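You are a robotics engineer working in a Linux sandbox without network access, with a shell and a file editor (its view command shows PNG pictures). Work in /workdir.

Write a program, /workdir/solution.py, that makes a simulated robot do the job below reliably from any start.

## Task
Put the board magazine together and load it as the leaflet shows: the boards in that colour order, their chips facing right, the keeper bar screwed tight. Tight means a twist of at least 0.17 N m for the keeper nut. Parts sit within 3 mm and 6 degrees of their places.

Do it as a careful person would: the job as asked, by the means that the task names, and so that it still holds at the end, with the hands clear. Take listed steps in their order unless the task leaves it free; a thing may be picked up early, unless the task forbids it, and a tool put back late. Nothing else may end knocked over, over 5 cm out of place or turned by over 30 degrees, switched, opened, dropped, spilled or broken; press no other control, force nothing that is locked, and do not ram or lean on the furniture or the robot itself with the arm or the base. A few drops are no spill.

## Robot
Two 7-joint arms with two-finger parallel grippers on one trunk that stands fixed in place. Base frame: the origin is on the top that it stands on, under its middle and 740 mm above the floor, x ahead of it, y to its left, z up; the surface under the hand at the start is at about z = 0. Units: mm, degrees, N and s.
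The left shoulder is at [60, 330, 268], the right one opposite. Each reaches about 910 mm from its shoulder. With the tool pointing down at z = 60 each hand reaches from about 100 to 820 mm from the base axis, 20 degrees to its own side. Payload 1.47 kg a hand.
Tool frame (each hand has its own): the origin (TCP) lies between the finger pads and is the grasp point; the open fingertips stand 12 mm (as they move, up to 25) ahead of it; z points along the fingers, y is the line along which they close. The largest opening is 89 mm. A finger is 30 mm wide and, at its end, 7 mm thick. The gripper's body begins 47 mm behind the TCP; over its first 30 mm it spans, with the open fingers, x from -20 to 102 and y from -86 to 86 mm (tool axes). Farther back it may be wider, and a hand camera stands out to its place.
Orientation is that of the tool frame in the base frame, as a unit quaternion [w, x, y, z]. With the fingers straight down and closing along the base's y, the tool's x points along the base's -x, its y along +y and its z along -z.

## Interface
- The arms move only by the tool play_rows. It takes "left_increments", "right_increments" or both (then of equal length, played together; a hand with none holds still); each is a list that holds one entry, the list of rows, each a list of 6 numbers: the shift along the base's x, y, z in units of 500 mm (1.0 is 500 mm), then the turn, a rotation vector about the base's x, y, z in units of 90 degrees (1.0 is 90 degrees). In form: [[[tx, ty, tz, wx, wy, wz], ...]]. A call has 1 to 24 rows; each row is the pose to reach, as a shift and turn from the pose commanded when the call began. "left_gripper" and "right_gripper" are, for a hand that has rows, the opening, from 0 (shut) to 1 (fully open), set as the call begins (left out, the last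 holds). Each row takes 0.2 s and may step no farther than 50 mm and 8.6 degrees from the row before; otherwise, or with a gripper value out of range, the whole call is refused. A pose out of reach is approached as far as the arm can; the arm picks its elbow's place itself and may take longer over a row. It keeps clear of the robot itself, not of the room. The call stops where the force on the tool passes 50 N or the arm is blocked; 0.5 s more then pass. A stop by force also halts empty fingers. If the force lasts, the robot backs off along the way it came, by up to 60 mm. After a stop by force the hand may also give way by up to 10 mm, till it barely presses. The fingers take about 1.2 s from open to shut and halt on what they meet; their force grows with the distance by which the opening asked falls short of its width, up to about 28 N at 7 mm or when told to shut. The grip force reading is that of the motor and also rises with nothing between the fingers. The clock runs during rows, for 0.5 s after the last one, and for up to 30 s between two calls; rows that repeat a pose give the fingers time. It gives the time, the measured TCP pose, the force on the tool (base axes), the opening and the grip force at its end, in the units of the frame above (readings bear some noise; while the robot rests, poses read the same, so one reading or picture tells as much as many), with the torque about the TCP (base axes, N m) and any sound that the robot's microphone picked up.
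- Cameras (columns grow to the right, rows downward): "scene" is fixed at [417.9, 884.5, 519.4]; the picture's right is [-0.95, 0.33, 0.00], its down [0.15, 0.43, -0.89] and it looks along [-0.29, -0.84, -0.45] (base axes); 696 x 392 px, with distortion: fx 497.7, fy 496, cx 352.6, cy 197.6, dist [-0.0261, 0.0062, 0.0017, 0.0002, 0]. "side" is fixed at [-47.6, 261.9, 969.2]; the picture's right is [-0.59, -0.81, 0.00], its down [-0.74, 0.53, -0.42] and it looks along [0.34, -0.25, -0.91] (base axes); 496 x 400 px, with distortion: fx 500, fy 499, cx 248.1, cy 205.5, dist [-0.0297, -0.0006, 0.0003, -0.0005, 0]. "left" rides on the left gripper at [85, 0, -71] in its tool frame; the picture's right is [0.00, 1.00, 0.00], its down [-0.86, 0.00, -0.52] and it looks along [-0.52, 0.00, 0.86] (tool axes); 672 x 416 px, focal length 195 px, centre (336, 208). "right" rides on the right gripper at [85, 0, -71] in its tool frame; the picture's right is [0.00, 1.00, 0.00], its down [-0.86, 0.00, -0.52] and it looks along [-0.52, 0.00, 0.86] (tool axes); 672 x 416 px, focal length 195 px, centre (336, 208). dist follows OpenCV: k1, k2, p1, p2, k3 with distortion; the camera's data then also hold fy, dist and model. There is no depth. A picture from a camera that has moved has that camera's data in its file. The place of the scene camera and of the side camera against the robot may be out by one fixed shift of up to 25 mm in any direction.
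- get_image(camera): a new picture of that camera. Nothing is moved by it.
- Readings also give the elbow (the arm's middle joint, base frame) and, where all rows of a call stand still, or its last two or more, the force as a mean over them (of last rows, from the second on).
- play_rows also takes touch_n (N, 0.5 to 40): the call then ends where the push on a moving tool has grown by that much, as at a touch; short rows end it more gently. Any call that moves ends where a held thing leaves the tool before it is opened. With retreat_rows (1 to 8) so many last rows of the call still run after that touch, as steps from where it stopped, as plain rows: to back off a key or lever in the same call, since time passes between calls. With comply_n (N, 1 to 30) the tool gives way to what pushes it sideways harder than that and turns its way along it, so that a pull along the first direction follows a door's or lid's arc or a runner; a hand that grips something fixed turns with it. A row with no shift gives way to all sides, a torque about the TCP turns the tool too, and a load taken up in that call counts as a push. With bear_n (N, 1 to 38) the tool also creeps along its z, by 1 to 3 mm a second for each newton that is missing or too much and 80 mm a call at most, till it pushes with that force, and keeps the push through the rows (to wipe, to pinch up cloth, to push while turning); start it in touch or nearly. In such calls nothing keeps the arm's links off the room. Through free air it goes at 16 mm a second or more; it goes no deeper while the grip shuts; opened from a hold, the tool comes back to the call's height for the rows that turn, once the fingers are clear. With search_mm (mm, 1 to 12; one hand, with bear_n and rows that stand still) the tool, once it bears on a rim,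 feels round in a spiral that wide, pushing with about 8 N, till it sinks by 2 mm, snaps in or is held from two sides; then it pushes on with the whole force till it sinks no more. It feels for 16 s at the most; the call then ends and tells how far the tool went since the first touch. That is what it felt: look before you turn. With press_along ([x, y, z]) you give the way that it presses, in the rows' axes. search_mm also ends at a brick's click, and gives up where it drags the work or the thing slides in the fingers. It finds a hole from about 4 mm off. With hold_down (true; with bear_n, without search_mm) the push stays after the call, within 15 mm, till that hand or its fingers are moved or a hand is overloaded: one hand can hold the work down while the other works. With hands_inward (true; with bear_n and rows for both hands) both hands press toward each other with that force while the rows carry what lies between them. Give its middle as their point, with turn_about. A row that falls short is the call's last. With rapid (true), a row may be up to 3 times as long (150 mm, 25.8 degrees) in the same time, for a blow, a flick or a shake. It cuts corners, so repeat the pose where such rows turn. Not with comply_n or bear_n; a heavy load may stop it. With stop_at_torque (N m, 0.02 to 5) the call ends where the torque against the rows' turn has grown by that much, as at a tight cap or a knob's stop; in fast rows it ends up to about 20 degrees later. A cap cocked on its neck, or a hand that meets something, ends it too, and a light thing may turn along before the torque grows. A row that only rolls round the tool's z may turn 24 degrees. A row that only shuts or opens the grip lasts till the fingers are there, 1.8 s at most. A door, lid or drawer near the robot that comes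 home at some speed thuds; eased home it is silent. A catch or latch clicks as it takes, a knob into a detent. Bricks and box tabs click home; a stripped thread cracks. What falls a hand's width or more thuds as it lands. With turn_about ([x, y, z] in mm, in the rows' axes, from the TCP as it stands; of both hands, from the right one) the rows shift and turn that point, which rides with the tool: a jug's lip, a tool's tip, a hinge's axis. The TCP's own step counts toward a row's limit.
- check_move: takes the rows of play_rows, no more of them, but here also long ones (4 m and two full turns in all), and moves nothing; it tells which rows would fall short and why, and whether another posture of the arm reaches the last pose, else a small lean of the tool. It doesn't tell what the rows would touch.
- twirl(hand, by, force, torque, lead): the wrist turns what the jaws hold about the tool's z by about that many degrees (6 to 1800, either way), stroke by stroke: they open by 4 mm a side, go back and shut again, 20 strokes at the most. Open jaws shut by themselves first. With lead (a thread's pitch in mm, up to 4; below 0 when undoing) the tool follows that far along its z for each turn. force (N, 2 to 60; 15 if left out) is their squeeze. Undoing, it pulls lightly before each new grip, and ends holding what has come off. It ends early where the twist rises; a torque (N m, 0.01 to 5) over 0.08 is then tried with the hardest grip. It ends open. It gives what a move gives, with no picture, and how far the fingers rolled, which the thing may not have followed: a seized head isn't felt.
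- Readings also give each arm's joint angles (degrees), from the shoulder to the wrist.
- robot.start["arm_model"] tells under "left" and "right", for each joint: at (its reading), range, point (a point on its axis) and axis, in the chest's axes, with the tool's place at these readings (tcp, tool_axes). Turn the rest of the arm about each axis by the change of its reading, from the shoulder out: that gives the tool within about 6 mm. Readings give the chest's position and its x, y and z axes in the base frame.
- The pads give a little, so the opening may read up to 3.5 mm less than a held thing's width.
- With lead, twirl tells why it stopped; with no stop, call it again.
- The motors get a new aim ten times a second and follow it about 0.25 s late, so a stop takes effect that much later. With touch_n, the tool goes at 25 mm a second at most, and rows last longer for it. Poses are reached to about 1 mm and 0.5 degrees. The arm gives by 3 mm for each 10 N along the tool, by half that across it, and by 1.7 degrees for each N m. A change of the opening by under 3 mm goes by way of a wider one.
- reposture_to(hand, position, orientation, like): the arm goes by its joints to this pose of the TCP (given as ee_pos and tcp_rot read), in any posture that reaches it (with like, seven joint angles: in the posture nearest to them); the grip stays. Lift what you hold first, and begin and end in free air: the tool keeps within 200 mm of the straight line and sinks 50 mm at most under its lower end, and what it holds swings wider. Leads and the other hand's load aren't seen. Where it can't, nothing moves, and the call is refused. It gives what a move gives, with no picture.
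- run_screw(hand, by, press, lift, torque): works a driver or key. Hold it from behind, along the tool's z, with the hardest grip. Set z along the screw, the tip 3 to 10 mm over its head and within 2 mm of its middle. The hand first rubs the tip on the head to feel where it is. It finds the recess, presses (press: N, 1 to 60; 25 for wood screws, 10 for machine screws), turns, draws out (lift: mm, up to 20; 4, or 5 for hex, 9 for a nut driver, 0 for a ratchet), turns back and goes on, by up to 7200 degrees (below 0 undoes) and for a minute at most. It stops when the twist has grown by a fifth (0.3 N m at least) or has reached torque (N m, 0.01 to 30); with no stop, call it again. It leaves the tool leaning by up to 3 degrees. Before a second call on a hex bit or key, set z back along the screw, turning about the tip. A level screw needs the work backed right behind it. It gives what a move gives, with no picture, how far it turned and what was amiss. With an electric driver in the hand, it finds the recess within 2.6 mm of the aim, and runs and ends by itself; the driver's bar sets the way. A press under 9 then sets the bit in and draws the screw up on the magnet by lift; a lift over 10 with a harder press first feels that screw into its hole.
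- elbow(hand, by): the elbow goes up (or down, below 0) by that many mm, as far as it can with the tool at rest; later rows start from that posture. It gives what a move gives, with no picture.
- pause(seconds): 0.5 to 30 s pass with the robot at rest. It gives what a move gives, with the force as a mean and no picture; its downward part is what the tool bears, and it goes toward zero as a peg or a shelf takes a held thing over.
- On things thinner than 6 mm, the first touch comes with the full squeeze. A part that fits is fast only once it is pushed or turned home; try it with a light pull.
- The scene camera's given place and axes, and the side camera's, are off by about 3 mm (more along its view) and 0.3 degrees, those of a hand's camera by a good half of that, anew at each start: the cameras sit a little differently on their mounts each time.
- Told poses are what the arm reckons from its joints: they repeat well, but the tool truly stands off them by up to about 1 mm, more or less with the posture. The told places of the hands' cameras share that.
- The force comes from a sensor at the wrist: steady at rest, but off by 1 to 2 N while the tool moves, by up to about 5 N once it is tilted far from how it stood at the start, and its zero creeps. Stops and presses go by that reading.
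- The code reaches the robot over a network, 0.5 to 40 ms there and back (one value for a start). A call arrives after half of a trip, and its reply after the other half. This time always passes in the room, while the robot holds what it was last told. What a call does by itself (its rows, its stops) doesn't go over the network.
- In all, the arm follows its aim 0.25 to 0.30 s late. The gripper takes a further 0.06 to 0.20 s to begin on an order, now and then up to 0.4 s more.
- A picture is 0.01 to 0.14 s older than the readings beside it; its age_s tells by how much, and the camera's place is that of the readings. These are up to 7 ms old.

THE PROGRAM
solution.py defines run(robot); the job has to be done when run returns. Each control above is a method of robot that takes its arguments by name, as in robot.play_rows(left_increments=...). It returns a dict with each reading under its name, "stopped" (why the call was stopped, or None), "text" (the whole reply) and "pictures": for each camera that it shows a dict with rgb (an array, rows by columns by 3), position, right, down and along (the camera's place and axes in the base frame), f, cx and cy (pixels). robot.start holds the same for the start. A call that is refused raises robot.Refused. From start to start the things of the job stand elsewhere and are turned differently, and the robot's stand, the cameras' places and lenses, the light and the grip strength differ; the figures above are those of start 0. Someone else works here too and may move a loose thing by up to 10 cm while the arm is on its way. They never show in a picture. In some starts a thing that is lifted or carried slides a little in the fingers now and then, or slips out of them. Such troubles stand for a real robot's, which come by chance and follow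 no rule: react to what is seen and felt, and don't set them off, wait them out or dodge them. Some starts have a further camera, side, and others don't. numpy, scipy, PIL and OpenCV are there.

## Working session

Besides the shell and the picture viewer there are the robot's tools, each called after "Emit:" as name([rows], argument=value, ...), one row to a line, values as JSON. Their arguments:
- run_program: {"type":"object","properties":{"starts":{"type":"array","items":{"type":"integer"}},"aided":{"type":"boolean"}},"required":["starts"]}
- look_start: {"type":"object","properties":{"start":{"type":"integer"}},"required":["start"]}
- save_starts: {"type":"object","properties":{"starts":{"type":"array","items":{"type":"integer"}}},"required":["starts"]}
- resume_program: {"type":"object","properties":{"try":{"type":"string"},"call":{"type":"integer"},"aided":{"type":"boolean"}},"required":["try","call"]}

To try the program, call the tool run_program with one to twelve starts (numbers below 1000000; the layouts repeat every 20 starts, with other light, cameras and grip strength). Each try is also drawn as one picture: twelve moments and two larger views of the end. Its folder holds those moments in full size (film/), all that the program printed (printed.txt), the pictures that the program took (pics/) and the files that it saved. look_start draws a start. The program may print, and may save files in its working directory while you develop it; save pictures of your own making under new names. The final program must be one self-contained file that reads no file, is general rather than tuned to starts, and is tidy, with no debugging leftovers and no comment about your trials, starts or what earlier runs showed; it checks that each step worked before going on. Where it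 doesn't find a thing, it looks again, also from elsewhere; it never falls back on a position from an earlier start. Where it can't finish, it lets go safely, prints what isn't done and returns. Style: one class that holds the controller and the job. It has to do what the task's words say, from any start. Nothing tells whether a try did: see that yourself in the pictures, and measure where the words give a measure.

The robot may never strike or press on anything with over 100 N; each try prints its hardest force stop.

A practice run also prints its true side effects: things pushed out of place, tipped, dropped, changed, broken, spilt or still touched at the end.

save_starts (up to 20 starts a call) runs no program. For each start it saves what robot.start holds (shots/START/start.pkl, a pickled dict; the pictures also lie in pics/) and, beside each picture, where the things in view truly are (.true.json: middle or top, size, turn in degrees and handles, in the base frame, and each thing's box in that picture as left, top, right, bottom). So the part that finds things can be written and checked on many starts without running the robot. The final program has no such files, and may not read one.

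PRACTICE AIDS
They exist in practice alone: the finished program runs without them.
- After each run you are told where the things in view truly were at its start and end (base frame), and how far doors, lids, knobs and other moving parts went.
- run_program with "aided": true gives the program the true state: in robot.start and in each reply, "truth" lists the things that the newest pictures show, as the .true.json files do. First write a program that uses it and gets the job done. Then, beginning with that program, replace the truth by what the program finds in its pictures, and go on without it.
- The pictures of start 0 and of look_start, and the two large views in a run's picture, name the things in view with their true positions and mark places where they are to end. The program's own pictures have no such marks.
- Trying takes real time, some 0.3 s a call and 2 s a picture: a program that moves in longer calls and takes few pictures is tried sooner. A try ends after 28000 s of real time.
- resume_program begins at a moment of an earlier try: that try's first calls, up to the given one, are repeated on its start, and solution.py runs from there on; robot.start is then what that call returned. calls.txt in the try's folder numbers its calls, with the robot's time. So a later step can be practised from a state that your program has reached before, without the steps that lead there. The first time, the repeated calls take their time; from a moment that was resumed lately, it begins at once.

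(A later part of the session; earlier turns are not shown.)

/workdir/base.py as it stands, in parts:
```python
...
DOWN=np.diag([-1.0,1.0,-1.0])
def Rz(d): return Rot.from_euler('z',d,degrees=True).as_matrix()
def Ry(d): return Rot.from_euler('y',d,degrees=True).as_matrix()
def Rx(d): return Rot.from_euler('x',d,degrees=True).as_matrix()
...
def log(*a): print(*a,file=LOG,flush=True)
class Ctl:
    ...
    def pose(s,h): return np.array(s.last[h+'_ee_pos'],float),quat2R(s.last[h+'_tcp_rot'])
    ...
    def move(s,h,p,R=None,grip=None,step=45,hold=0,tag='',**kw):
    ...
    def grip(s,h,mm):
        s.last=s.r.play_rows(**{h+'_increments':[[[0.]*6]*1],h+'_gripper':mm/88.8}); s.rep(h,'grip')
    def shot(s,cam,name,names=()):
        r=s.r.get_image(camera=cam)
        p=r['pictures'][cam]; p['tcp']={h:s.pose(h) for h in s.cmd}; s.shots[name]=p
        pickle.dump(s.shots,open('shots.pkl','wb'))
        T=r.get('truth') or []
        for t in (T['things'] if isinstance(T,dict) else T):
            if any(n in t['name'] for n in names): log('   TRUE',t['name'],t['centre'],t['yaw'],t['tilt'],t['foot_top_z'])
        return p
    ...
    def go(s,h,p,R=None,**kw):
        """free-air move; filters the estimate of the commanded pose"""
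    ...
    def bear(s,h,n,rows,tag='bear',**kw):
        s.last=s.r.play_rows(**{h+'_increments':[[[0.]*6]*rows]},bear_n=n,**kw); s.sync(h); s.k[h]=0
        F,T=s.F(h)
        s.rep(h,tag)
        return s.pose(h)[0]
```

```bash
cd /workdir && cat kin.py cam.py rect.py edgefit.py show.py truth.py && cat meas.py
```

```text
import numpy as np
from scipy.spatial.transform import Rotation as Rot
def rotm(v):
    a=np.linalg.norm(v)
    if a<1e-12: return np.eye(3)
    x,y,z=v/a; K=np.array([[0,-z,y],[z,0,-x],[-y,x,0]])
    return np.eye(3)+np.sin(a)*K+(1-np.cos(a))*K@K
class Kin:
    def __init__(s,start,h):
        m=start['arm_model'][h]; o=np.array(start['chest position'])
        s.at=np.array(m['at']); s.rng=np.array(m['range']); s.pt=np.array(m['point'])+o; s.ax=np.array(m['axis'])
        s.ax=s.ax/np.linalg.norm(s.ax,axis=1)[:,None]
        s.tcp=np.array(m['tcp'])+o; s.R=Rot.from_matrix(np.array(m['tool_axes']).T).as_matrix()
    def fk(s,q):
        R=np.eye(3);t=np.zeros(3);P=[];A=[]
        for i in range(7):
            P.append(R@s.pt[i]+t);A.append(R@s.ax[i])
            Ri=rotm(s.ax[i]*np.radians(q[i]-s.at[i]))
            t=t+R@(s.pt[i]-Ri@s.pt[i]);R=R@Ri
        return R@s.tcp+t,R@s.R,np.array(P),np.array(A)
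    def ik(s,p,R,q,it=80,up=1.0):
        q=np.array(q,float)
        for k in range(it):
            x,Rt,P,A=s.fk(q)
            e=np.r_[(p-x)/300,Rot.from_matrix(R@Rt.T).as_rotvec()]
            J=np.vstack([np.cross(A,x-P).T/300,A.T])
            Ji=J.T@np.linalg.inv(J@J.T+1e-4*np.eye(6))
            d=Ji@e
            g=np.zeros(7); g[:3]=np.cross(A[:3],P[3]-P[:3])[:,2]/300
            if k<it-10: d+=(np.eye(7)-Ji@J)@g*up
            d*=min(1,0.3/np.abs(d).max())
            q=np.clip(q+np.degrees(d),s.rng[:,0]+3,s.rng[:,1]-3)
        x,Rt,P,A=s.fk(q)
        return q,np.linalg.norm(x-p),np.degrees(Rot.from_matrix(R@Rt.T).magnitude()),P
import numpy as np, cv2
def project(c,P):
    P=np.asarray(P,float)-np.asarray(c['position'])
    z=P@np.asarray(c['along']); x=P@np.asarray(c['right'])/z; y=P@np.asarray(c['down'])/z
    if 'dist' in c:
        k1,k2,p1,p2,k3=c['dist']; r=x*x+y*y; k=1+k1*r+k2*r*r+k3*r**3
        x,y=x*k+2*p1*x*y+p2*(r+2*x*x), y*k+p1*(r+2*y*y)+2*p2*x*y
    return np.stack([c['cx']+c['f']*x,c['cy']+c.get('fy',c['f'])*y],-1)
def rectify(c,o,u,v,nu,nv,off=0.0):
    U,V=np.meshgrid(np.arange(nu),np.arange(nv))
    P=np.asarray(o)+U[...,None]*np.asarray(u)+V[...,None]*np.asarray(v)
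    q=(project(c,P)+off).astype(np.float32)
    return cv2.remap(c['rgb'],q[...,0],q[...,1],cv2.INTER_CUBIC)
import pickle,cv2,numpy as np
from cam import *
def grid(c,o,u,v,nu,nv,s,step=5,gamma=0.6,org=(0,0)):
    """plane view: o origin, u,v unit dirs, nu,nv size mm, s px/mm"""
    im=rectify(c,np.array(o,float),np.array(u,float)/s,np.array(v,float)/s,int(nu*s),int(nv*s))
    im=np.ascontiguousarray((255*(im/255.)**gamma).astype(np.uint8)[:,:,::-1])
    ov=im.copy()
    for a in range(0,int(nu)+1,step):
        cv2.line(ov,(int(a*s),0),(int(a*s),im.shape[0]),(0,255,255),1)
    for b in range(0,int(nv)+1,step):
        cv2.line(ov,(0,int(b*s)),(im.shape[1],int(b*s)),(0,255,255),1)
    im=cv2.addWeighted(im,0.8,ov,0.2,0)
    for a in range(0,int(nu)+1,step*2): cv2.putText(im,str(a+org[0]),(int(a*s)+1,12),0,0.4,(0,255,255),1)
    for b in range(step*2,int(nv)+1,step*2): cv2.putText(im,str(b+org[1]),(1,int(b*s)-1),0,0.4,(0,255,255),1)
    return im
def toolcam(rgb):
    a=np.radians(31.1)
    return dict(rgb=rgb,position=np.array([85,0,-71.]),right=np.array([0,1.,0]),down=np.array([-np.cos(a),0,-np.sin(a)]),along=np.array([-np.sin(a),0,np.cos(a)]),f=195.1,cx=335.5,cy=207.5)
import numpy as np,cv2,pickle
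from scipy.optimize import least_squares
from kin import rotm
def camRt(c,d):
    """camera rotation (rows right,down,along) and position, corrected by d=(shift,turn) in camera axes"""
    R=np.array([c['right'],c['down'],c['along']],float)
    u,_,v=np.linalg.svd(R);R=u@v
    return rotm(np.radians(d[3:]))@R, np.asarray(c['position'])+d[:3]@R
def proj(c,R,t,P):
    Q=(P-t)@R.T
    return np.stack([c['cx']-.5+c['f']*Q[...,0]/Q[...,2],c['cy']-.5+c['f']*Q[...,1]/Q[...,2]],-1),Q[...,2]
def find(img,uv,tan,rng,w=None):
    n=np.stack([-tan[:,1],tan[:,0]],1)
    s=np.arange(-rng-1,rng+1.01,0.25); k=np.arange(-2,2.1,1)
    G=(uv[:,None,None]+s[None,:,None,None]*n[:,None,None]+k[None,None,:,None]*tan[:,None,None]).astype(np.float32)
    pr=cv2.remap(img,G[...,0].reshape(len(uv),-1),G[...,1].reshape(len(uv),-1),cv2.INTER_CUBIC).reshape(len(uv),len(s),len(k),-1).mean(2)
    g=pr[:,6:]-pr[:,:-6]; sc=s[3:-3]
    m=np.linalg.norm(g,axis=2)
    i=np.clip(m.argmax(1),1,len(sc)-2);r=np.arange(len(uv))
    a,b,c=m[r,i-1],m[r,i],m[r,i+1]
    off=sc[i]+0.25*np.clip(0.5*(a-c)/np.minimum(a-2*b+c,-1e-6),-1,1)
    return uv+off[:,None]*n,n,b,(i>1)&(i<len(sc)-2)
import sys,pickle,cv2,numpy as np
# show.py run cols scale r0:r1:c0:c1 names...
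run,cols,sc,crop=sys.argv[1],int(sys.argv[2]),float(sys.argv[3]),[int(x) for x in sys.argv[4].split(':')]
S=pickle.load(open(run if run.endswith('.pkl') else f'runs/{run}/shots.pkl','rb'))
ims=[]
for k in sys.argv[5:]:
    im=cv2.resize(np.ascontiguousarray(S[k]['rgb'][crop[0]:crop[1],crop[2]:crop[3],::-1]),None,fx=sc,fy=sc,interpolation=cv2.INTER_CUBIC)
    im=(255*(im/255.)**0.75).astype(np.uint8)
    cv2.putText(im,k,(3,15),0,0.55,(0,255,255),1); ims.append(im)
while len(ims)%cols: ims.append(ims[0]*0)
cv2.imwrite('v/a.png',np.vstack([np.hstack(ims[i:i+cols]) for i in range(0,len(ims),cols)]))
import json,glob,pickle
def truth(s):
    T={}
    for f in sorted(glob.glob(f'shots/{s}/pics/*.true.json')):
        for t in json.load(open(f))['things']:
            T[(t['name'],tuple(t['centre']))]=t
    return [T[k] for k in sorted(T)]
if __name__=='__main__':
    for s in range(20):
        st=pickle.load(open(f'shots/{s}/start.pkl','rb'))
        print('== start',s,list(st['pictures']),st['left_ee_pos'],st['right_ee_pos'],st['chest position'],st['arm_model']['left']['point'][0], st['pictures']['scene']['position'])
        for t in truth(s): print('   ',t['name'],t['centre'],t['size'],t['yaw'],t['tilt'],{k:v for k,v in t.items() if k not in('name','centre','size','yaw','tilt','box','foot_top_z')})
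from edgefit import *
np.set_printoptions(precision=2,suppress=True,linewidth=200)
S=pickle.load(open('runs/003_start0/shots.pkl','rb'))
S2=pickle.load(open('runs/002_start0/shots.pkl','rb'))
V=[S[k] for k in('y0','y0b','slotnear','ym90','yp90','wallsA','wallsC')]+[S2[k] for k in 'abcd']
g0=dict(bz=28,sx=38.5,sw=3.1,sy=109.5,l0=-47,l1=-53,ly=30,lz=28.2,fz=20,rx0=-3,rx1=173,ry0=175,ry1=305,ey0=162,ey1=287,ex0=-28,ex1=-47,wx0=117,wx1=175,wy=118,kx0=-69,kx1=181,ky=360,bx0=77,bx1=99,by=135,bxx=56,byy=138)
def edges(g):
    E=[]
    def rect(n,x0,x1,y0,y1,z,which='0123'):
        c=[(x0,y0,z),(x0,y1,z),(x1,y1,z),(x1,y0,z)]
        for i in range(4):
            if str(i) in which: E.append((n+str(i),c[i],c[(i+1)%4]))
    rect('base',-g['bxx'],g['bxx'],-g['byy'],g['byy'],g['bz'])
    for s in(1,-1):
        rect('slot',s*g['sx']-g['sw'],s*g['sx']+g['sw'],-g['sy'],g['sy'],g['bz'],'02')
        rect('rack',g['rx0'],g['rx1'],s*g['ry0'],s*g['ry1'],g['fz'])
        rect('eh',g['ex0'],g['ex1'],s*g['ey0'],s*g['ey1'],g['fz'])
    rect('label',g['l0'],g['l1'],-g['ly'],g['ly'],g['lz'])
    rect('wh',g['wx0'],g['wx1'],-g['wy'],g['wy'],g['fz'])
    rect('kit',g['kx0'],g['kx1'],-g['ky'],g['ky'],8)
    rect('bar',g['bx0'],g['bx1'],-g['by'],g['by'],24)
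    return E
fixed=['kx0','kx1','ky','bxx','byy']
keys=[k for k in g0 if k not in fixed]
O=np.array([234,120,0.])
x=np.r_[np.zeros(6),np.zeros(6*len(V)),[g0[k] for k in keys]]
def unpack(x):
    g=dict(g0);g.update(zip(keys,x[6+6*len(V):]))
    E=edges(g);A=np.array([e[1] for e in E])+O;B=np.array([e[2] for e in E])+O
    return g,E,A,B,[camRt(c,x[:6]+x[6+6*i:12+6*i]) for i,c in enumerate(V)]
for it,rng in enumerate([5,4,3,2,2,1.5,1.5]):
    g,E,A,B,C=unpack(x);M=[]
    for c,(R,t) in zip(V,C):
        ei=np.concatenate([[i]*max(3,int(np.linalg.norm(A[i]-B[i])/4)) for i in range(len(E))])
        fr=np.concatenate([np.linspace(.15,.85,3) if (ei==i).sum()==3 else np.linspace(.04,.96,(ei==i).sum()) for i in range(len(E))])
        P=A[ei]+(B-A)[ei]*fr[:,None]
        uv,z=proj(c,R,t,P);uv2,_=proj(c,R,t,P+(B-A)[ei]*1e-3)
        ok=(z>10)&(uv[:,0]>6)&(uv[:,0]<665)&(uv[:,1]>6)&(uv[:,1]<225)
        ei,fr,uv,tan=ei[ok],fr[ok],uv[ok],(uv2-uv)[ok];tan/=np.linalg.norm(tan,axis=1)[:,None]
        q,n,m,ok=find(c['rgb'].astype(np.float32),uv,tan,rng);ok&=m>15
        M.append((ei[ok],fr[ok],q[ok],n[ok]))
    def res(x):
        g,E,A,B,C=unpack(x);r=[]
        for c,(R,t),(ei,fr,q,n) in zip(V,C,M):
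            r.append(((proj(c,R,t,A[ei]+(B-A)[ei]*fr[:,None])[0]-q)*n).sum(1))
        return np.concatenate(r+[(x[6:6+6*len(V)].reshape(-1,6)*[.3,.3,.3,3,3,3]).ravel(),(x[6+6*len(V):]-[g0[k] for k in keys])*0.02])
    sol=least_squares(res,x,loss='cauchy',f_scale=0.25*rng,max_nfev=10);x=sol.x
    print(np.median(np.abs(sol.fun)),x[:6])
print(x[6:6+6*len(V)].reshape(-1,6))
print({k:round(float(v),2) for k,v in unpack(x)[0].items()})
g,E,A,B,C=unpack(x)
out={}
for k,c,(R,t) in zip(['y0','y0b','slotnear','ym90','yp90','wallsA','wallsC','a','b','c','d'],V,C):
    out[k]=dict(c,position=t,right=R[0],down=R[1],along=R[2],cx=335.5,cy=207.5)
pickle.dump((out,x[:6]),open('cal0.pkl','wb'))
```

View /workdir/start0/pics/000_scene.png

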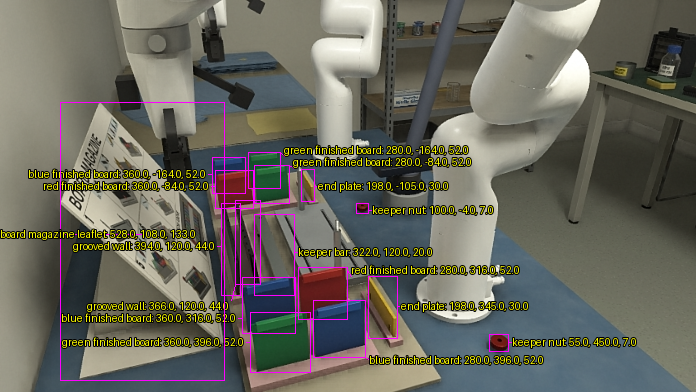

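```bash
cd /workdir && ls runs runs/007_start0 && tail -5 runs/007_start0/calls.txt && tail -12 runs/007_start0/log.txt && python3 truth.py | head -24
```

```text
runs:
002_start0
003_start0
004_start0
005_start0
006_start0
007_start0

runs/007_start0:
calls.txt
film
film.png
log.txt
pics
printed.txt
shots.pkl
solution.py
205 488.5 s play_rows
206 491.7 s play_rows
207 492.9 s play_rows
208 492.9 s get_image
209 497.6 s play_rows
   TRUE green finished board [234.0, 108.0, 72.0] 0.0 0 [28.0, 116.0]
   TRUE green finished board [234.0, 196.0, 72.0] 0.0 0 [28.0, 116.0]
   TRUE blue finished board [234.0, 152.0, 72.0] 0.0 0 [28.0, 116.0]
   TRUE red finished board [234.0, 42.0, 72.0] 0.0 0 [28.0, 116.0]
   TRUE green finished board [234.0, 174.0, 72.0] 0.0 0 [28.0, 116.0]
   TRUE blue finished board [235.0, 86.0, 72.0] 0.0 0 [28.0, 116.0]
   TRUE blue finished board [234.0, 64.0, 72.0] 0.0 0 [28.0, 116.0]
   TRUE red finished board [234.0, 130.0, 72.0] 0.0 0 [28.0, 116.0]
   TRUE end plate [234.0, 216.0, 64.0] 0.0 0 [42.0, 86.0]
   TRUE end plate [234.0, 27.0, 64.0] 0.0 0 [42.0, 86.0]
   TRUE beige kit board [290.0, 121.0, 10.0] -90.0 0 [0.0, 20.0]
497.6 l  [318.8 119.   54.4] e[ 0.8 -1.  13.4] r[-0.13  0.03 -0.08] F [0.1, -0.1, 0.2] T [0.04, 0.03, -0.01] op 32.0 J [56, -5, -18, 156, -3, 28, -48] {'stopped': "stopped in row 3 (left hand): the force on the tool changed by as much as was asked; the commanded pose now lies on the row's line, as far along as the tool got", 'stopped in row 3 (left hand)': "the force on the tool changed by as much as was asked; the commanded pose now lies on the row's line, as far along as the tool got"}
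== start 0 ['scene', 'right', 'left', 'side'] [452.0, 238.5, 263.0] [364.3, -143.3, 337.0] [-0.0, 0.2, 268.1] [60.0, 330.0, 0.0] [417.9 884.5 519.4]
    blue finished board [280.0, 396.0, 52.0] [72.0, 10.0, 88.0] 0.0 4 {}
    blue finished board [360.0, -164.0, 52.0] [72.0, 10.0, 88.0] 0.0 4 {}
    blue finished board [360.0, 316.0, 52.0] [72.0, 10.0, 88.0] 0.0 4 {}
    board magazine leaflet [528.0, 108.0, 133.0] [420.0, 193.0, 265.0] -90.0 0 {}
    end plate [198.0, -105.0, 30.0] [104.0, 4.0, 44.0] -90.0 0 {}
    end plate [198.0, 345.0, 30.0] [104.0, 4.0, 44.0] -90.0 0 {}
    green finished board [280.0, -164.0, 52.0] [72.0, 10.0, 88.0] 0.0 4 {}
    green finished board [280.0, -84.0, 52.0] [72.0, 10.0, 88.0] 0.0 4 {}
    green finished board [360.0, 396.0, 52.0] [72.0, 10.0, 88.0] 0.0 4 {}
    grooved wall [366.0, 120.0, 44.0] [216.0, 7.0, 72.0] 90.0 3 {}
    grooved wall [394.0, 120.0, 44.0] [216.0, 7.0, 72.0] -90.0 3 {}
    keeper bar [322.0, 120.0, 20.0] [270.0, 22.0, 8.0] -90.0 0 {}
    keeper nut [55.0, 450.0, 7.0] [25.0, 24.0, 14.0] 145.0 0 {}
    keeper nut [100.0, -4.0, 7.0] [25.0, 24.0, 14.0] 68.0 0 {}
    red finished board [280.0, 316.0, 52.0] [72.0, 10.0, 88.0] 0.0 4 {}
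    red finished board [360.0, -84.0, 52.0] [72.0, 10.0, 88.0] 0.0 4 {}
== start 1 ['scene', 'right', 'left', 'side'] [405.4, 223.3, 293.1] [425.7, -181.6, 274.7] [0.1, 0.1, 268.1] [60.0, 330.0, 0.0] [ 253.  -694.3  428.9]
    blue finished board [280.0, 396.0, 52.0] [72.0, 10.0, 88.0] 0.0 4 {}
    blue finished board [360.0, -164.0, 52.0] [72.0, 10.0, 88.0] 0.0 4 {}
    blue finished board [360.0, 316.0, 52.0] [72.0, 10.0, 88.0] 0.0 4 {}
    board magazine leaflet [539.0, 98.0, 133.0] [420.0, 193.0, 265.0] -87.0 0 {}
    end plate [198.0, -105.0, 30.0] [104.0, 4.0, 44.0] -90.0 0 {}
    end plate [198.0, 345.0, 30.0] [104.0, 4.0, 44.0] -90.0 0 {}Traceback (most recent call last):
  File "/workdir/truth.py", line 12, in <module>
    for t in truth(s): print('   ',t['name'],t['centre'],t['size'],t['yaw'],t['tilt'],{k:v for k,v in t.items() if k not in('name','centre','size','yaw','tilt','box','foot_top_z')})
                       ~~~~~^^^^^^^^^^^^^^^^^^^^^^^^^^^^^^^^^^^^^^^^^^^^^^^^^^^^^^^^^^^^^^^^^^^^^^^^^^^^^^^^^^^^^^^^^^^^^^^^^^^^^^^^^^^^^^^^^^^^^^^^^^^^^^^^^^^^^^^^^^^^^^^^^^^^^^^^^
BrokenPipeError: [Errno 32] Broken pipe
```

```bash
cd /workdir && cat > job.py <<'EOF'
def run(robot):
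    c=Ctl(robot)
    O=np.array([234,121,0.])
    h='left';R=Rz(90)@DOWN
    N=['bar','nut','kit']
    c.go(h,O+[0,0,220],R); c.shot(h,'s0',N)
    c.go(h,O+[0,40,180],R); c.shot(h,'s1')
    c.go(h,O+[0,123.5,180],R); c.shot(h,'s2')
    c.go(h,O+[0,-123.5,180],R); c.shot(h,'s3')
    c.go(h,O+[0,-170,170],R); c.shot(h,'s4')
    c.go(h,O+[88,-100,170],R); c.shot(h,'s5')
    for P,RR in (([100,-4,25],DOWN),([60,0,25],Rz(90)@DOWN),([0,0,100],Rz(90)@DOWN),([79,-234,25],Rz(90)@DOWN),([60,-290,25],Rz(90)@DOWN)):
        p0,R0=c.cmd[h]
        rv=Rot.from_matrix(RR@R0.T).as_rotvec(degrees=True)
        rows=[list((np.array([P[0],P[1],200])-p0)/500)+list(rv/90),list((np.array(P)-p0)/500)+list(rv/90)]
        log(P,robot.check_move(left_increments=[[[float(x) for x in r] for r in rows]])['text'])
    th=15;Rt=Ry(th)@R; z=Rt[:,2]
    G=O+[88,0,20]-19*z
    c.go(h,G-110*z,Rt,grip=32/88.8); c.shot(h,'b0')
    c.go(h,G-30*z,Rt)
    c.move(h,G,Rt,touch_n=5,hold=1); c.shot(h,'b1')
    c.grip(h,0); c.shot(h,'b2',N)
    c.go(h,G-30*z,Rt,step=15);c.shot(h,'b3',N)
    c.go(h,G-140*z,Rt)
    c.go(h,O+[0,0,185],R);c.shot(h,'b4',N)
    c.go('right',O+[0,-260,260],Rx(40)@Rz(90)@DOWN if 0 else Rx(40)@Rz(-90)@DOWN); c.shot('right','r0')
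    c.go(h,O+[0,0,164],R);c.shot(h,'b5',N); c.shot('right','r1')
    for i in range(3):
        q=c.bear(h,6,12); c.shot(h,f'b6{i}',N); c.shot('right',f'r2{i}')
        if q[2]<143: break
        q=c.bear(h,10,2,tag='search',search_mm=3)
    c.grip(h,30); c.go(h,c.pose(h)[0]+[0,0,50]); c.shot(h,'b7',N); c.shot('right','r3')
EOF
cat base.py job.py > solution.py
```

```text
(no output)
```

Emit:
resume_program(try="007_start0", call=207, aided=true)

```text
start 0: the program ran to its end; ended at 522 s after 41 calls; force stops 0; side effects: none; picture: runs/008_start0/film.png
truly, at the start (base frame, mm): grooved wall middle [394.0, 120.0, 44.0], turned -90.0 degrees; grooved wall middle [366.0, 120.0, 44.0], turned 90.0 degrees; green finished board middle [360.0, 396.0, 52.0], turned 0.0 degrees; green finished board middle [280.0, -84.0, 52.0], turned 0.0 degrees; blue finished board middle [360.0, -164.0, 52.0], turned 0.0 degrees; red finished board middle [280.0, 316.0, 52.0], turned 0.0 degrees; green finished board middle [280.0, -164.0, 52.0], turned 0.0 degrees; blue finished board middle [280.0, 396.0, 52.0], turned 0.0 degrees; blue finished board middle [360.0, 316.0, 52.0], turned 0.0 degrees; red finished board middle [360.0, -84.0, 52.0], turned 0.0 degrees; end plate middle [198.0, 345.0, 30.0], turned -90.0 degrees; end plate middle [198.0, -105.0, 30.0], turned -90.0 degrees; keeper bar middle [322.0, 120.0, 20.0], turned -90.0 degrees; keeper nut middle [55.0, 450.0, 7.0], turned 145.0 degrees; keeper nut middle [100.0, -4.0, 7.0], turned 68.0 degrees; board magazine leaflet middle [528.0, 108.0, 133.0], turned -90.0 degrees
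truly, at the end (base frame, mm): grooved wall middle [271.0, 121.0, 50.0], turned -90.0 degrees; grooved wall middle [197.0, 121.0, 50.0], turned 90.0 degrees; green finished board middle [234.0, 108.0, 72.0], turned 0.0 degrees; green finished board middle [234.0, 196.0, 72.0], turned 0.0 degrees; blue finished board middle [234.0, 152.0, 72.0], turned 0.0 degrees; red finished board middle [234.0, 42.0, 72.0], turned 0.0 degrees; green finished board middle [234.0, 174.0, 72.0], turned 0.0 degrees; blue finished board middle [235.0, 86.0, 72.0], turned 0.0 degrees; blue finished board middle [234.0, 64.0, 72.0], turned 0.0 degrees; red finished board middle [235.0, 130.0, 72.0], turned 0.0 degrees; end plate middle [234.0, 216.0, 64.0], turned 0.0 degrees; end plate middle [234.0, 26.0, 64.0], turned 0.0 degrees; keeper bar middle [317.0, 121.0, 20.0], turned -90.0 degrees; keeper nut middle [55.0, 450.0, 7.0], turned 145.0 degrees; keeper nut middle [100.0, -4.0, 7.0], turned 68.0 degrees; magazine base middle [234.0, 121.0, 72.0], turned -90.0 degrees
```

```bash
cd /workdir && cut -c1-330 runs/008_start0/log.txt && python3 show.py 008_start0 2 1 0:416:0:672 b0 b1 b2 b3 b4 r1
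```

```text
494.2 l  [233.3 120.9 219.9] e[-0.7 -0.1 -0.1] r[-0.08 -0.24  0.  ] F [0.1, -0.2, -0.5] T [0.04, 0.02, -0.01] op 32.0 J [59, -41, -7, 153, -5, 67, -34] 
   TRUE keeper bar [322.0, 121.0, 20.0] -90.0 0 [16.0, 24.0]
   TRUE keeper nut [55.0, 450.0, 7.0] 145.0 0 [0.0, 14.0]
   TRUE keeper nut [100.0, -4.0, 7.0] 68.0 0 [0.0, 14.0]
495.4 l  [233.8 160.9 179.9] e[-0.2 -0.1 -0.1] r[-0.08 -0.24  0.  ] F [-0.1, -0.2, -0.7] T [0.04, -0.02, 0.0] op 32.0 J [55, -47, -10, 162, -8, 64, -38] 
496.6 l  [233.5 244.2 179.8] e[-0.5 -0.3 -0.2] r[-0.16 -0.16  0.16] F [0.1, 0.0, -0.5] T [0.01, 0.01, 0.0] op 32.0 J [46, -64, -17, 168, -16, 75, -47] 
498.6 l  [233.6  -2.7 180.1] e[-0.4 -0.2  0.1] r[0. 0. 0.] F [0.2, -0.3, -0.6] T [0.04, 0.04, 0.0] op 32.0 J [64, -14, -1, 140, 0, 54, -27] 
499.7 l  [233.6 -48.8 170. ] e[-0.4  0.2  0. ] r[-0.16  0.    0.  ] F [0.2, -0.2, -0.4] T [0.02, 0.03, 0.0] op 32.0 J [64, -5, 0, 133, 0, 52, -24] 
501.1 l  [321.8  21.1 170.4] e[-0.2  0.1  0.4] r[0.24 0.08 0.16] F [-0.1, -0.3, -0.6] T [0.06, -0.01, -0.01] op 32.0 J [57, -8, -7, 135, -1, 52, -39] 
[100, -4, 25] left hand would fall short: row 2 (row 2: the arm would meet the robot's body; short by 96.0 mm and 0.0 degrees; no clear posture reaches the last pose from here; it does with the tool turned by [0.0, 15.0, 0.0] degrees about the base axes)
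[60, 0, 25] left hand would fall short: row 2 (row 2: the arm would meet the robot's body; short by 129.0 mm and 0.0 degrees; no clear posture reaches the last pose from here)
[0, 0, 100] left hand would fall short: row 1, 2 (row 1: the arm would meet the robot's body; short by 51.0 mm and 0.0 degrees; no clear posture reaches the last pose from here)
[79, -234, 25] left hand would fall short: row 1, 2 (row 1: the arm would meet the other arm; short by 75.0 mm and 0.0 degrees; no clear posture reaches the last pose from here)
[60, -290, 25] left hand would fall short: row 1, 2 (row 1: the arm would meet the other arm; short by 127.0 mm and 0.0 degrees; no clear posture reaches the last pose from here)
502.5 l  [355.2 121.6 145.3] e[-0.19  0.6   0.7 ] r[-0.14  0.11  0.18] F [0.0, 0.0, -0.6] T [0.02, 0.02, 0.0] op 32.0 J [49, -4, -18, 134, 7, 62, -62] 
503.7 l  [335.  120.8  67.4] e[ 0.32 -0.2   0.07] r[0.02 0.11 0.16] F [0.1, -0.3, -0.7] T [0.04, 0.06, -0.01] op 32.0 J [49, 2, -16, 142, 11, 48, -65] 
505.6 l  [328.7 121.   43.7] e[1.78 0.   5.35] r[ 0.02 -0.05  0.16] F [-0.7, -0.1, 0.6] T [0.03, -0.02, -0.01] op 32.0 J [49, 5, -15, 144, 14, 44, -67] {'stopped': "stopped in row 2 (left hand): the force on the tool changed by as much as was asked; the commanded pose now lies on the row's line, as far along as the tool got", 's
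507.2 l grip [329.9 120.6  48. ]  F [-1.5, 0.9, 10.2] T [0.17, 0.1, -0.02] op 0.0 J [49, 4, -15, 143, 13, 45, -66] 
   TRUE keeper bar [317.0, 120.0, 20.0] -90.0 0 [16.0, 24.0]
   TRUE keeper nut [55.0, 450.0, 7.0] 145.0 0 [0.0, 14.0]
   TRUE keeper nut [100.0, -4.0, 7.0] 68.0 0 [0.0, 14.0]
   TRUE beige kit board [290.0, 121.0, 10.0] -90.0 0 [0.0, 20.0]
508.4 l  [335.1 121.1  67.2] e[ 0.42  0.1  -0.13] r[ 0.02 -0.05  0.16] F [-0.1, -0.2, -0.7] T [0.03, 0.03, -0.01] op 0.0 J [48, 2, -15, 142, 11, 48, -65] 
   TRUE keeper bar [316.0, 121.0, 20.0] -90.0 0 [16.0, 24.0]
   TRUE keeper nut [55.0, 450.0, 7.0] 145.0 0 [0.0, 14.0]
   TRUE keeper nut [100.0, -4.0, 7.0] 68.0 0 [0.0, 14.0]
   TRUE beige kit board [290.0, 121.0, 10.0] -90.0 0 [0.0, 20.0]
509.8 l  [362.7 121.5 174. ] e[-0.45  0.5   0.42] r[ 0.02 -0.05  0.16] F [0.1, -0.3, -0.9] T [0.05, 0.05, -0.02] op 0.0 J [46, -5, -16, 131, 6, 67, -62] 
511.2 l  [233.8 121.4 185.2] e[-0.2  0.4  0.2] r[0.08 0.08 0.16] F [0.1, -0.4, -0.7] T [0.07, 0.03, 0.0] op 0.0 J [51, -38, -1, 157, 0, 61, -39] 
   TRUE keeper bar [316.0, 121.0, 20.0] -90.0 0 [16.0, 24.0]
   TRUE keeper nut [55.0, 450.0, 7.0] 145.0 0 [0.0, 14.0]
   TRUE keeper nut [100.0, -4.0, 7.0] 68.0 0 [0.0, 14.0]
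514.6 r  [ 234.2 -138.9  260. ] e[0.2 0.1 0. ] r[ 0.02  0.08 -0.23] F [-0.3, -0.4, 0.6] T [-0.02, -0.01, -0.03] op 12.8 J [29, -68, -10, 168, 29, 64, -74] 
515.5 l  [234.1 121.4 164.3] e[0.1 0.4 0.3] r[0.08 0.24 0.  ] F [0.0, -0.2, -0.5] T [0.04, -0.01, 0.0] op 0.0 J [51, -36, -1, 159, 0, 56, -39] 
   TRUE keeper bar [316.0, 121.0, 20.0] -90.0 0 [16.0, 24.0]
   TRUE keeper nut [55.0, 450.0, 7.0] 145.0 0 [0.0, 14.0]
   TRUE keeper nut [100.0, -4.0, 7.0] 68.0 0 [0.0, 14.0]
518.6 l bear [234.4 119.9 140. ]  F [-2.8, 1.4, 8.4] T [0.17, 0.06, 0.02] op 0.0 J [51, -33, -1, 162, 0, 51, -39] 
   TRUE keeper bar [317.0, 121.0, 20.0] -90.0 0 [16.0, 24.0]
   TRUE keeper nut [55.0, 450.0, 7.0] 145.0 0 [0.0, 14.0]
   TRUE keeper nut [100.0, -4.0, 7.0] 68.0 0 [0.0, 14.0]
520.4 l grip [234.3 120.1 140.9]  F [-0.3, -0.2, 1.2] T [0.08, -0.03, 0.01] op 30.0 J [51, -33, -1, 162, 0, 51, -39] 
521.5 l  [233.5 120.8 187.2] e[-0.8  0.7 -3.7] r[0. 0. 0.] F [0.0, -0.3, -0.6] T [0.05, 0.0, 0.0] op 30.0 J [51, -38, 0, 157, 0, 61, -39] 
   TRUE keeper bar [317.0, 121.0, 20.0] -90.0 0 [16.0, 24.0]
   TRUE keeper nut [55.0, 450.0, 7.0] 145.0 0 [0.0, 14.0]
   TRUE keeper nut [100.0, -4.0, 7.0] 68.0 0 [0.0, 14.0]
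```

View /workdir/v/a.png

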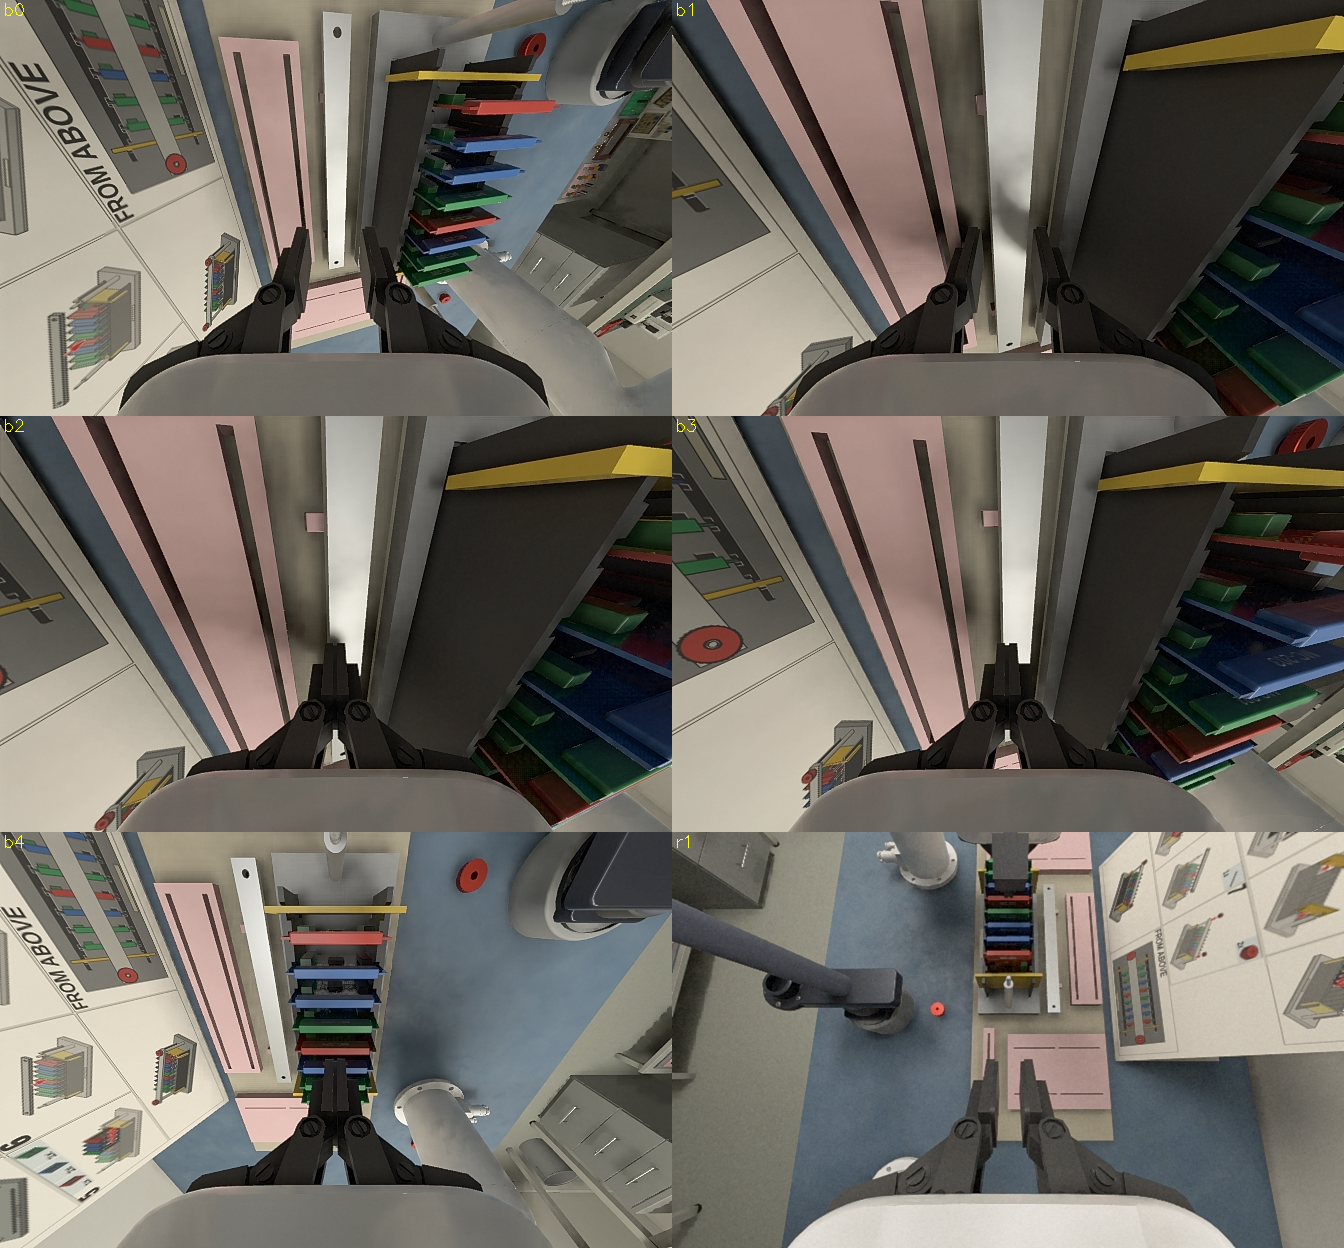

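```bash
cd /workdir && python3 show.py 008_start0 2 1 0:416:0:672 s0 s1 s2 s3 s4 s5 && cp v/a.png v/b.png && cat > job.py <<'EOF'
def run(robot):
    c=Ctl(robot)
    O=np.array([234,121,0.])
    h='left';R=Rz(90)@DOWN
    N=['bar']
    c.go(h,O+[88,0,200],R)
    th=15;Rt=Ry(th)@R; z=Rt[:,2]
    G=O+[88,0,20]-21*z
    c.go(h,G-110*z,Rt,grip=27/88.8); c.shot(h,'b0')
    c.go(h,G-25*z,Rt)
    c.move(h,G,Rt,touch_n=5,hold=1); c.shot(h,'b1')
    c.grip(h,0); c.shot(h,'b2',N)
    c.go(h,G-30*z,Rt,step=15,hold=3);c.shot(h,'b3',N)
    c.go(h,G-140*z,Rt)
    P=O+[0,0,121]-21*z
    c.go(h,P+[0,0,45],Rt);c.shot(h,'b4',N)
    c.go('right',O+[0,-260,200],Rx(50)@Rz(-90)@DOWN); c.shot('right','r0')
    c.go(h,P+[0,0,23],Rt);c.shot(h,'b5',N); c.shot('right','r1')
    for i in range(3):
        q=c.bear(h,6,12,press_along=[0,0,-1]); c.shot(h,f'b6{i}',N); c.shot('right',f'r2{i}')
        log(q-P)
        if q[2]<P[2]+6: break
        q=c.bear(h,10,2,tag='search',search_mm=3,press_along=[0,0,-1])
    c.grip(h,30); c.go(h,c.pose(h)[0]+[0,0,50]); c.shot(h,'b7',N); c.shot('right','r3')
EOF
cat base.py job.py > solution.py
```

```text
(no output)
```

Emit:
resume_program(try="007_start0", call=207, aided=true)

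```text
start 0: the program ran to its end; ended at 515 s after 25 calls; force stops 0; side effects: none; picture: runs/009_start0/film.png
truly, at the start (base frame, mm): grooved wall middle [394.0, 120.0, 44.0], turned -90.0 degrees; grooved wall middle [366.0, 120.0, 44.0], turned 90.0 degrees; green finished board middle [360.0, 396.0, 52.0], turned 0.0 degrees; green finished board middle [280.0, -84.0, 52.0], turned 0.0 degrees; blue finished board middle [360.0, -164.0, 52.0], turned 0.0 degrees; red finished board middle [280.0, 316.0, 52.0], turned 0.0 degrees; green finished board middle [280.0, -164.0, 52.0], turned 0.0 degrees; blue finished board middle [280.0, 396.0, 52.0], turned 0.0 degrees; blue finished board middle [360.0, 316.0, 52.0], turned 0.0 degrees; red finished board middle [360.0, -84.0, 52.0], turned 0.0 degrees; end plate middle [198.0, 345.0, 30.0], turned -90.0 degrees; end plate middle [198.0, -105.0, 30.0], turned -90.0 degrees; keeper bar middle [322.0, 120.0, 20.0], turned -90.0 degrees; keeper nut middle [55.0, 450.0, 7.0], turned 145.0 degrees; keeper nut middle [100.0, -4.0, 7.0], turned 68.0 degrees; board magazine leaflet middle [528.0, 108.0, 133.0], turned -90.0 degrees
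truly, at the end (base frame, mm): grooved wall middle [271.0, 121.0, 50.0], turned -90.0 degrees; grooved wall middle [197.0, 121.0, 50.0], turned 90.0 degrees; green finished board middle [235.0, 108.0, 72.0], turned 0.0 degrees; green finished board middle [234.0, 196.0, 72.0], turned 0.0 degrees; blue finished board middle [234.0, 152.0, 72.0], turned 0.0 degrees; red finished board middle [234.0, 42.0, 72.0], turned 0.0 degrees; green finished board middle [234.0, 174.0, 72.0], turned 0.0 degrees; blue finished board middle [235.0, 86.0, 72.0], turned 0.0 degrees; blue finished board middle [234.0, 64.0, 72.0], turned 0.0 degrees; red finished board middle [235.0, 130.0, 72.0], turned 0.0 degrees; end plate middle [234.0, 216.0, 64.0], turned 0.0 degrees; end plate middle [234.0, 27.0, 64.0], turned 0.0 degrees; keeper bar middle [234.0, 120.0, 121.0], turned -90.0 degrees; keeper nut middle [55.0, 450.0, 7.0], turned 145.0 degrees; keeper nut middle [100.0, -4.0, 7.0], turned 68.0 degrees; magazine base middle [234.0, 121.0, 72.0], turned -90.0 degrees
```

View /workdir/v/b.png

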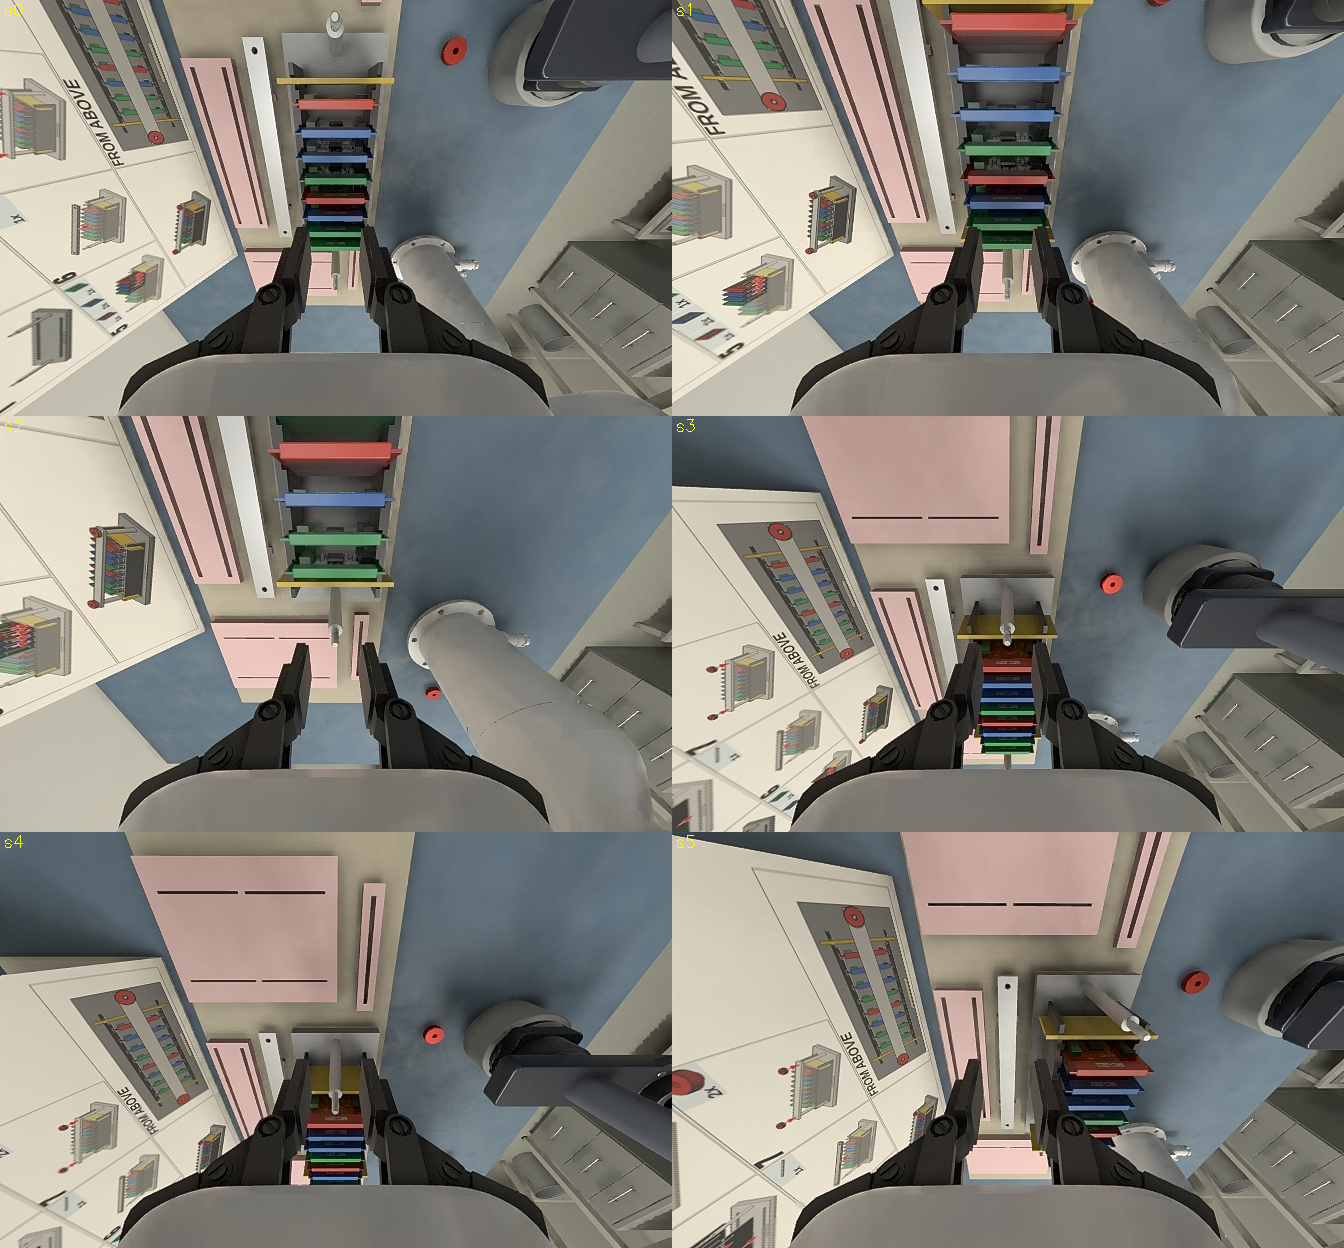

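```bash
cd /workdir && cut -c1-260 runs/009_start0/log.txt && python3 show.py 009_start0 2 1 0:416:0:672 b3 b5 r1 r3
```

```text
494.0 l  [321.5 120.8 200.2] e[-0.5 -0.2  0.2] r[-0.16 -0.16  0.  ] F [-0.1, -0.4, -0.8] T [0.07, -0.02, -0.01] op 32.0 J [55, -25, -15, 145, -7, 59, -44] 
495.2 l  [355.7 120.3 146.3] e[-0.21 -0.7  -0.24] r[ 0.01 -0.22  0.08] F [-0.2, 0.0, -0.8] T [-0.01, 0.01, 0.0] op 26.8 J [56, -4, -24, 134, 6, 62, -61] 
496.4 l  [333.3 121.5  64.4] e[-0.61  0.5  -0.03] r[0.1  0.03 0.15] F [-0.2, -0.1, -0.7] T [0.02, 0.01, 0.0] op 26.8 J [56, 2, -23, 142, 12, 48, -66] 
498.1 l  [326.9 121.   40.2] e[-0.54  0.   -0.08] r[0.1  0.03 0.15] F [-0.1, 0.0, -0.6] T [0.0, 0.01, 0.0] op 26.8 J [56, 6, -22, 144, 15, 43, -68] 
499.3 l grip [326.9 121.   40.3]  F [0.0, 0.0, 0.1] T [0.15, 0.02, 0.01] op 23.2 J [56, 6, -22, 144, 15, 43, -68] 
   TRUE keeper bar [322.0, 121.0, 20.0] -90.0 0 [16.0, 24.0]
500.9 l  [334.8 121.   69.6] e[-0.4   0.    0.34] r[0.1  0.03 0.15] F [-0.1, -0.1, -1.9] T [0.03, 0.01, -0.01] op 23.2 J [55, 2, -22, 142, 11, 49, -65] 
   TRUE keeper bar [330.0, 121.0, 49.0] -90.0 0 [45.0, 53.0]
502.3 l  [363.5 121.1 176.2] e[-0.17  0.1   0.69] r[0.1  0.03 0.15] F [0.0, 0.1, -1.7] T [0.0, 0.03, -0.01] op 23.2 J [53, -6, -22, 130, 5, 68, -61] 
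503.6 l  [239.4 120.6 186. ] e[-0.04 -0.4  -0.28] r[ 0.19 -0.06  0.22] F [0.1, -0.2, -2.0] T [0.04, 0.05, -0.01] op 23.2 J [60, -28, -17, 148, 2, 69, -45] 
   TRUE keeper bar [234.0, 120.0, 166.0] -90.0 0 [162.0, 170.0]
507.8 r  [ 234.2 -138.9  200.8] e[0.2 0.1 0.8] r[0.01 0.15 0.07] F [0.0, -0.2, 0.6] T [-0.04, 0.01, 0.0] op 12.8 J [52, -94, -67, 181, -33, 55, -46] 
508.8 l  [239.4 121.  164. ] e[-0.04  0.   -0.28] r[ 0.19 -0.06  0.22] F [-0.1, -0.2, -2.0] T [0.04, 0.02, -0.01] op 23.2 J [60, -26, -17, 151, 3, 65, -46] 
   TRUE keeper bar [234.0, 120.0, 144.0] -90.0 0 [140.0, 148.0]
511.8 l bear [239.2 121.  144.3]  F [-2.6, 2.3, 5.4] T [0.06, 0.01, -0.05] op 23.2 J [60, -24, -17, 152, 3, 61, -47] 
   TRUE keeper bar [234.0, 120.0, 124.0] -90.0 0 [120.0, 128.0]
[-0.24  0.    3.02]
513.4 l grip [239.2 120.9 145.2]  F [-0.7, 0.1, 1.6] T [0.04, -0.01, 0.01] op 30.0 J [60, -24, -17, 152, 3, 61, -47] 
514.5 l  [239.1 120.9 193.5] e[-0.1  0.  -1.7] r[0. 0. 0.] F [0.0, -0.2, -0.7] T [0.04, 0.03, -0.01] op 30.4 J [59, -28, -16, 147, 3, 70, -45] 
   TRUE keeper bar [234.0, 120.0, 121.0] -90.0 0 [117.0, 125.0]
```

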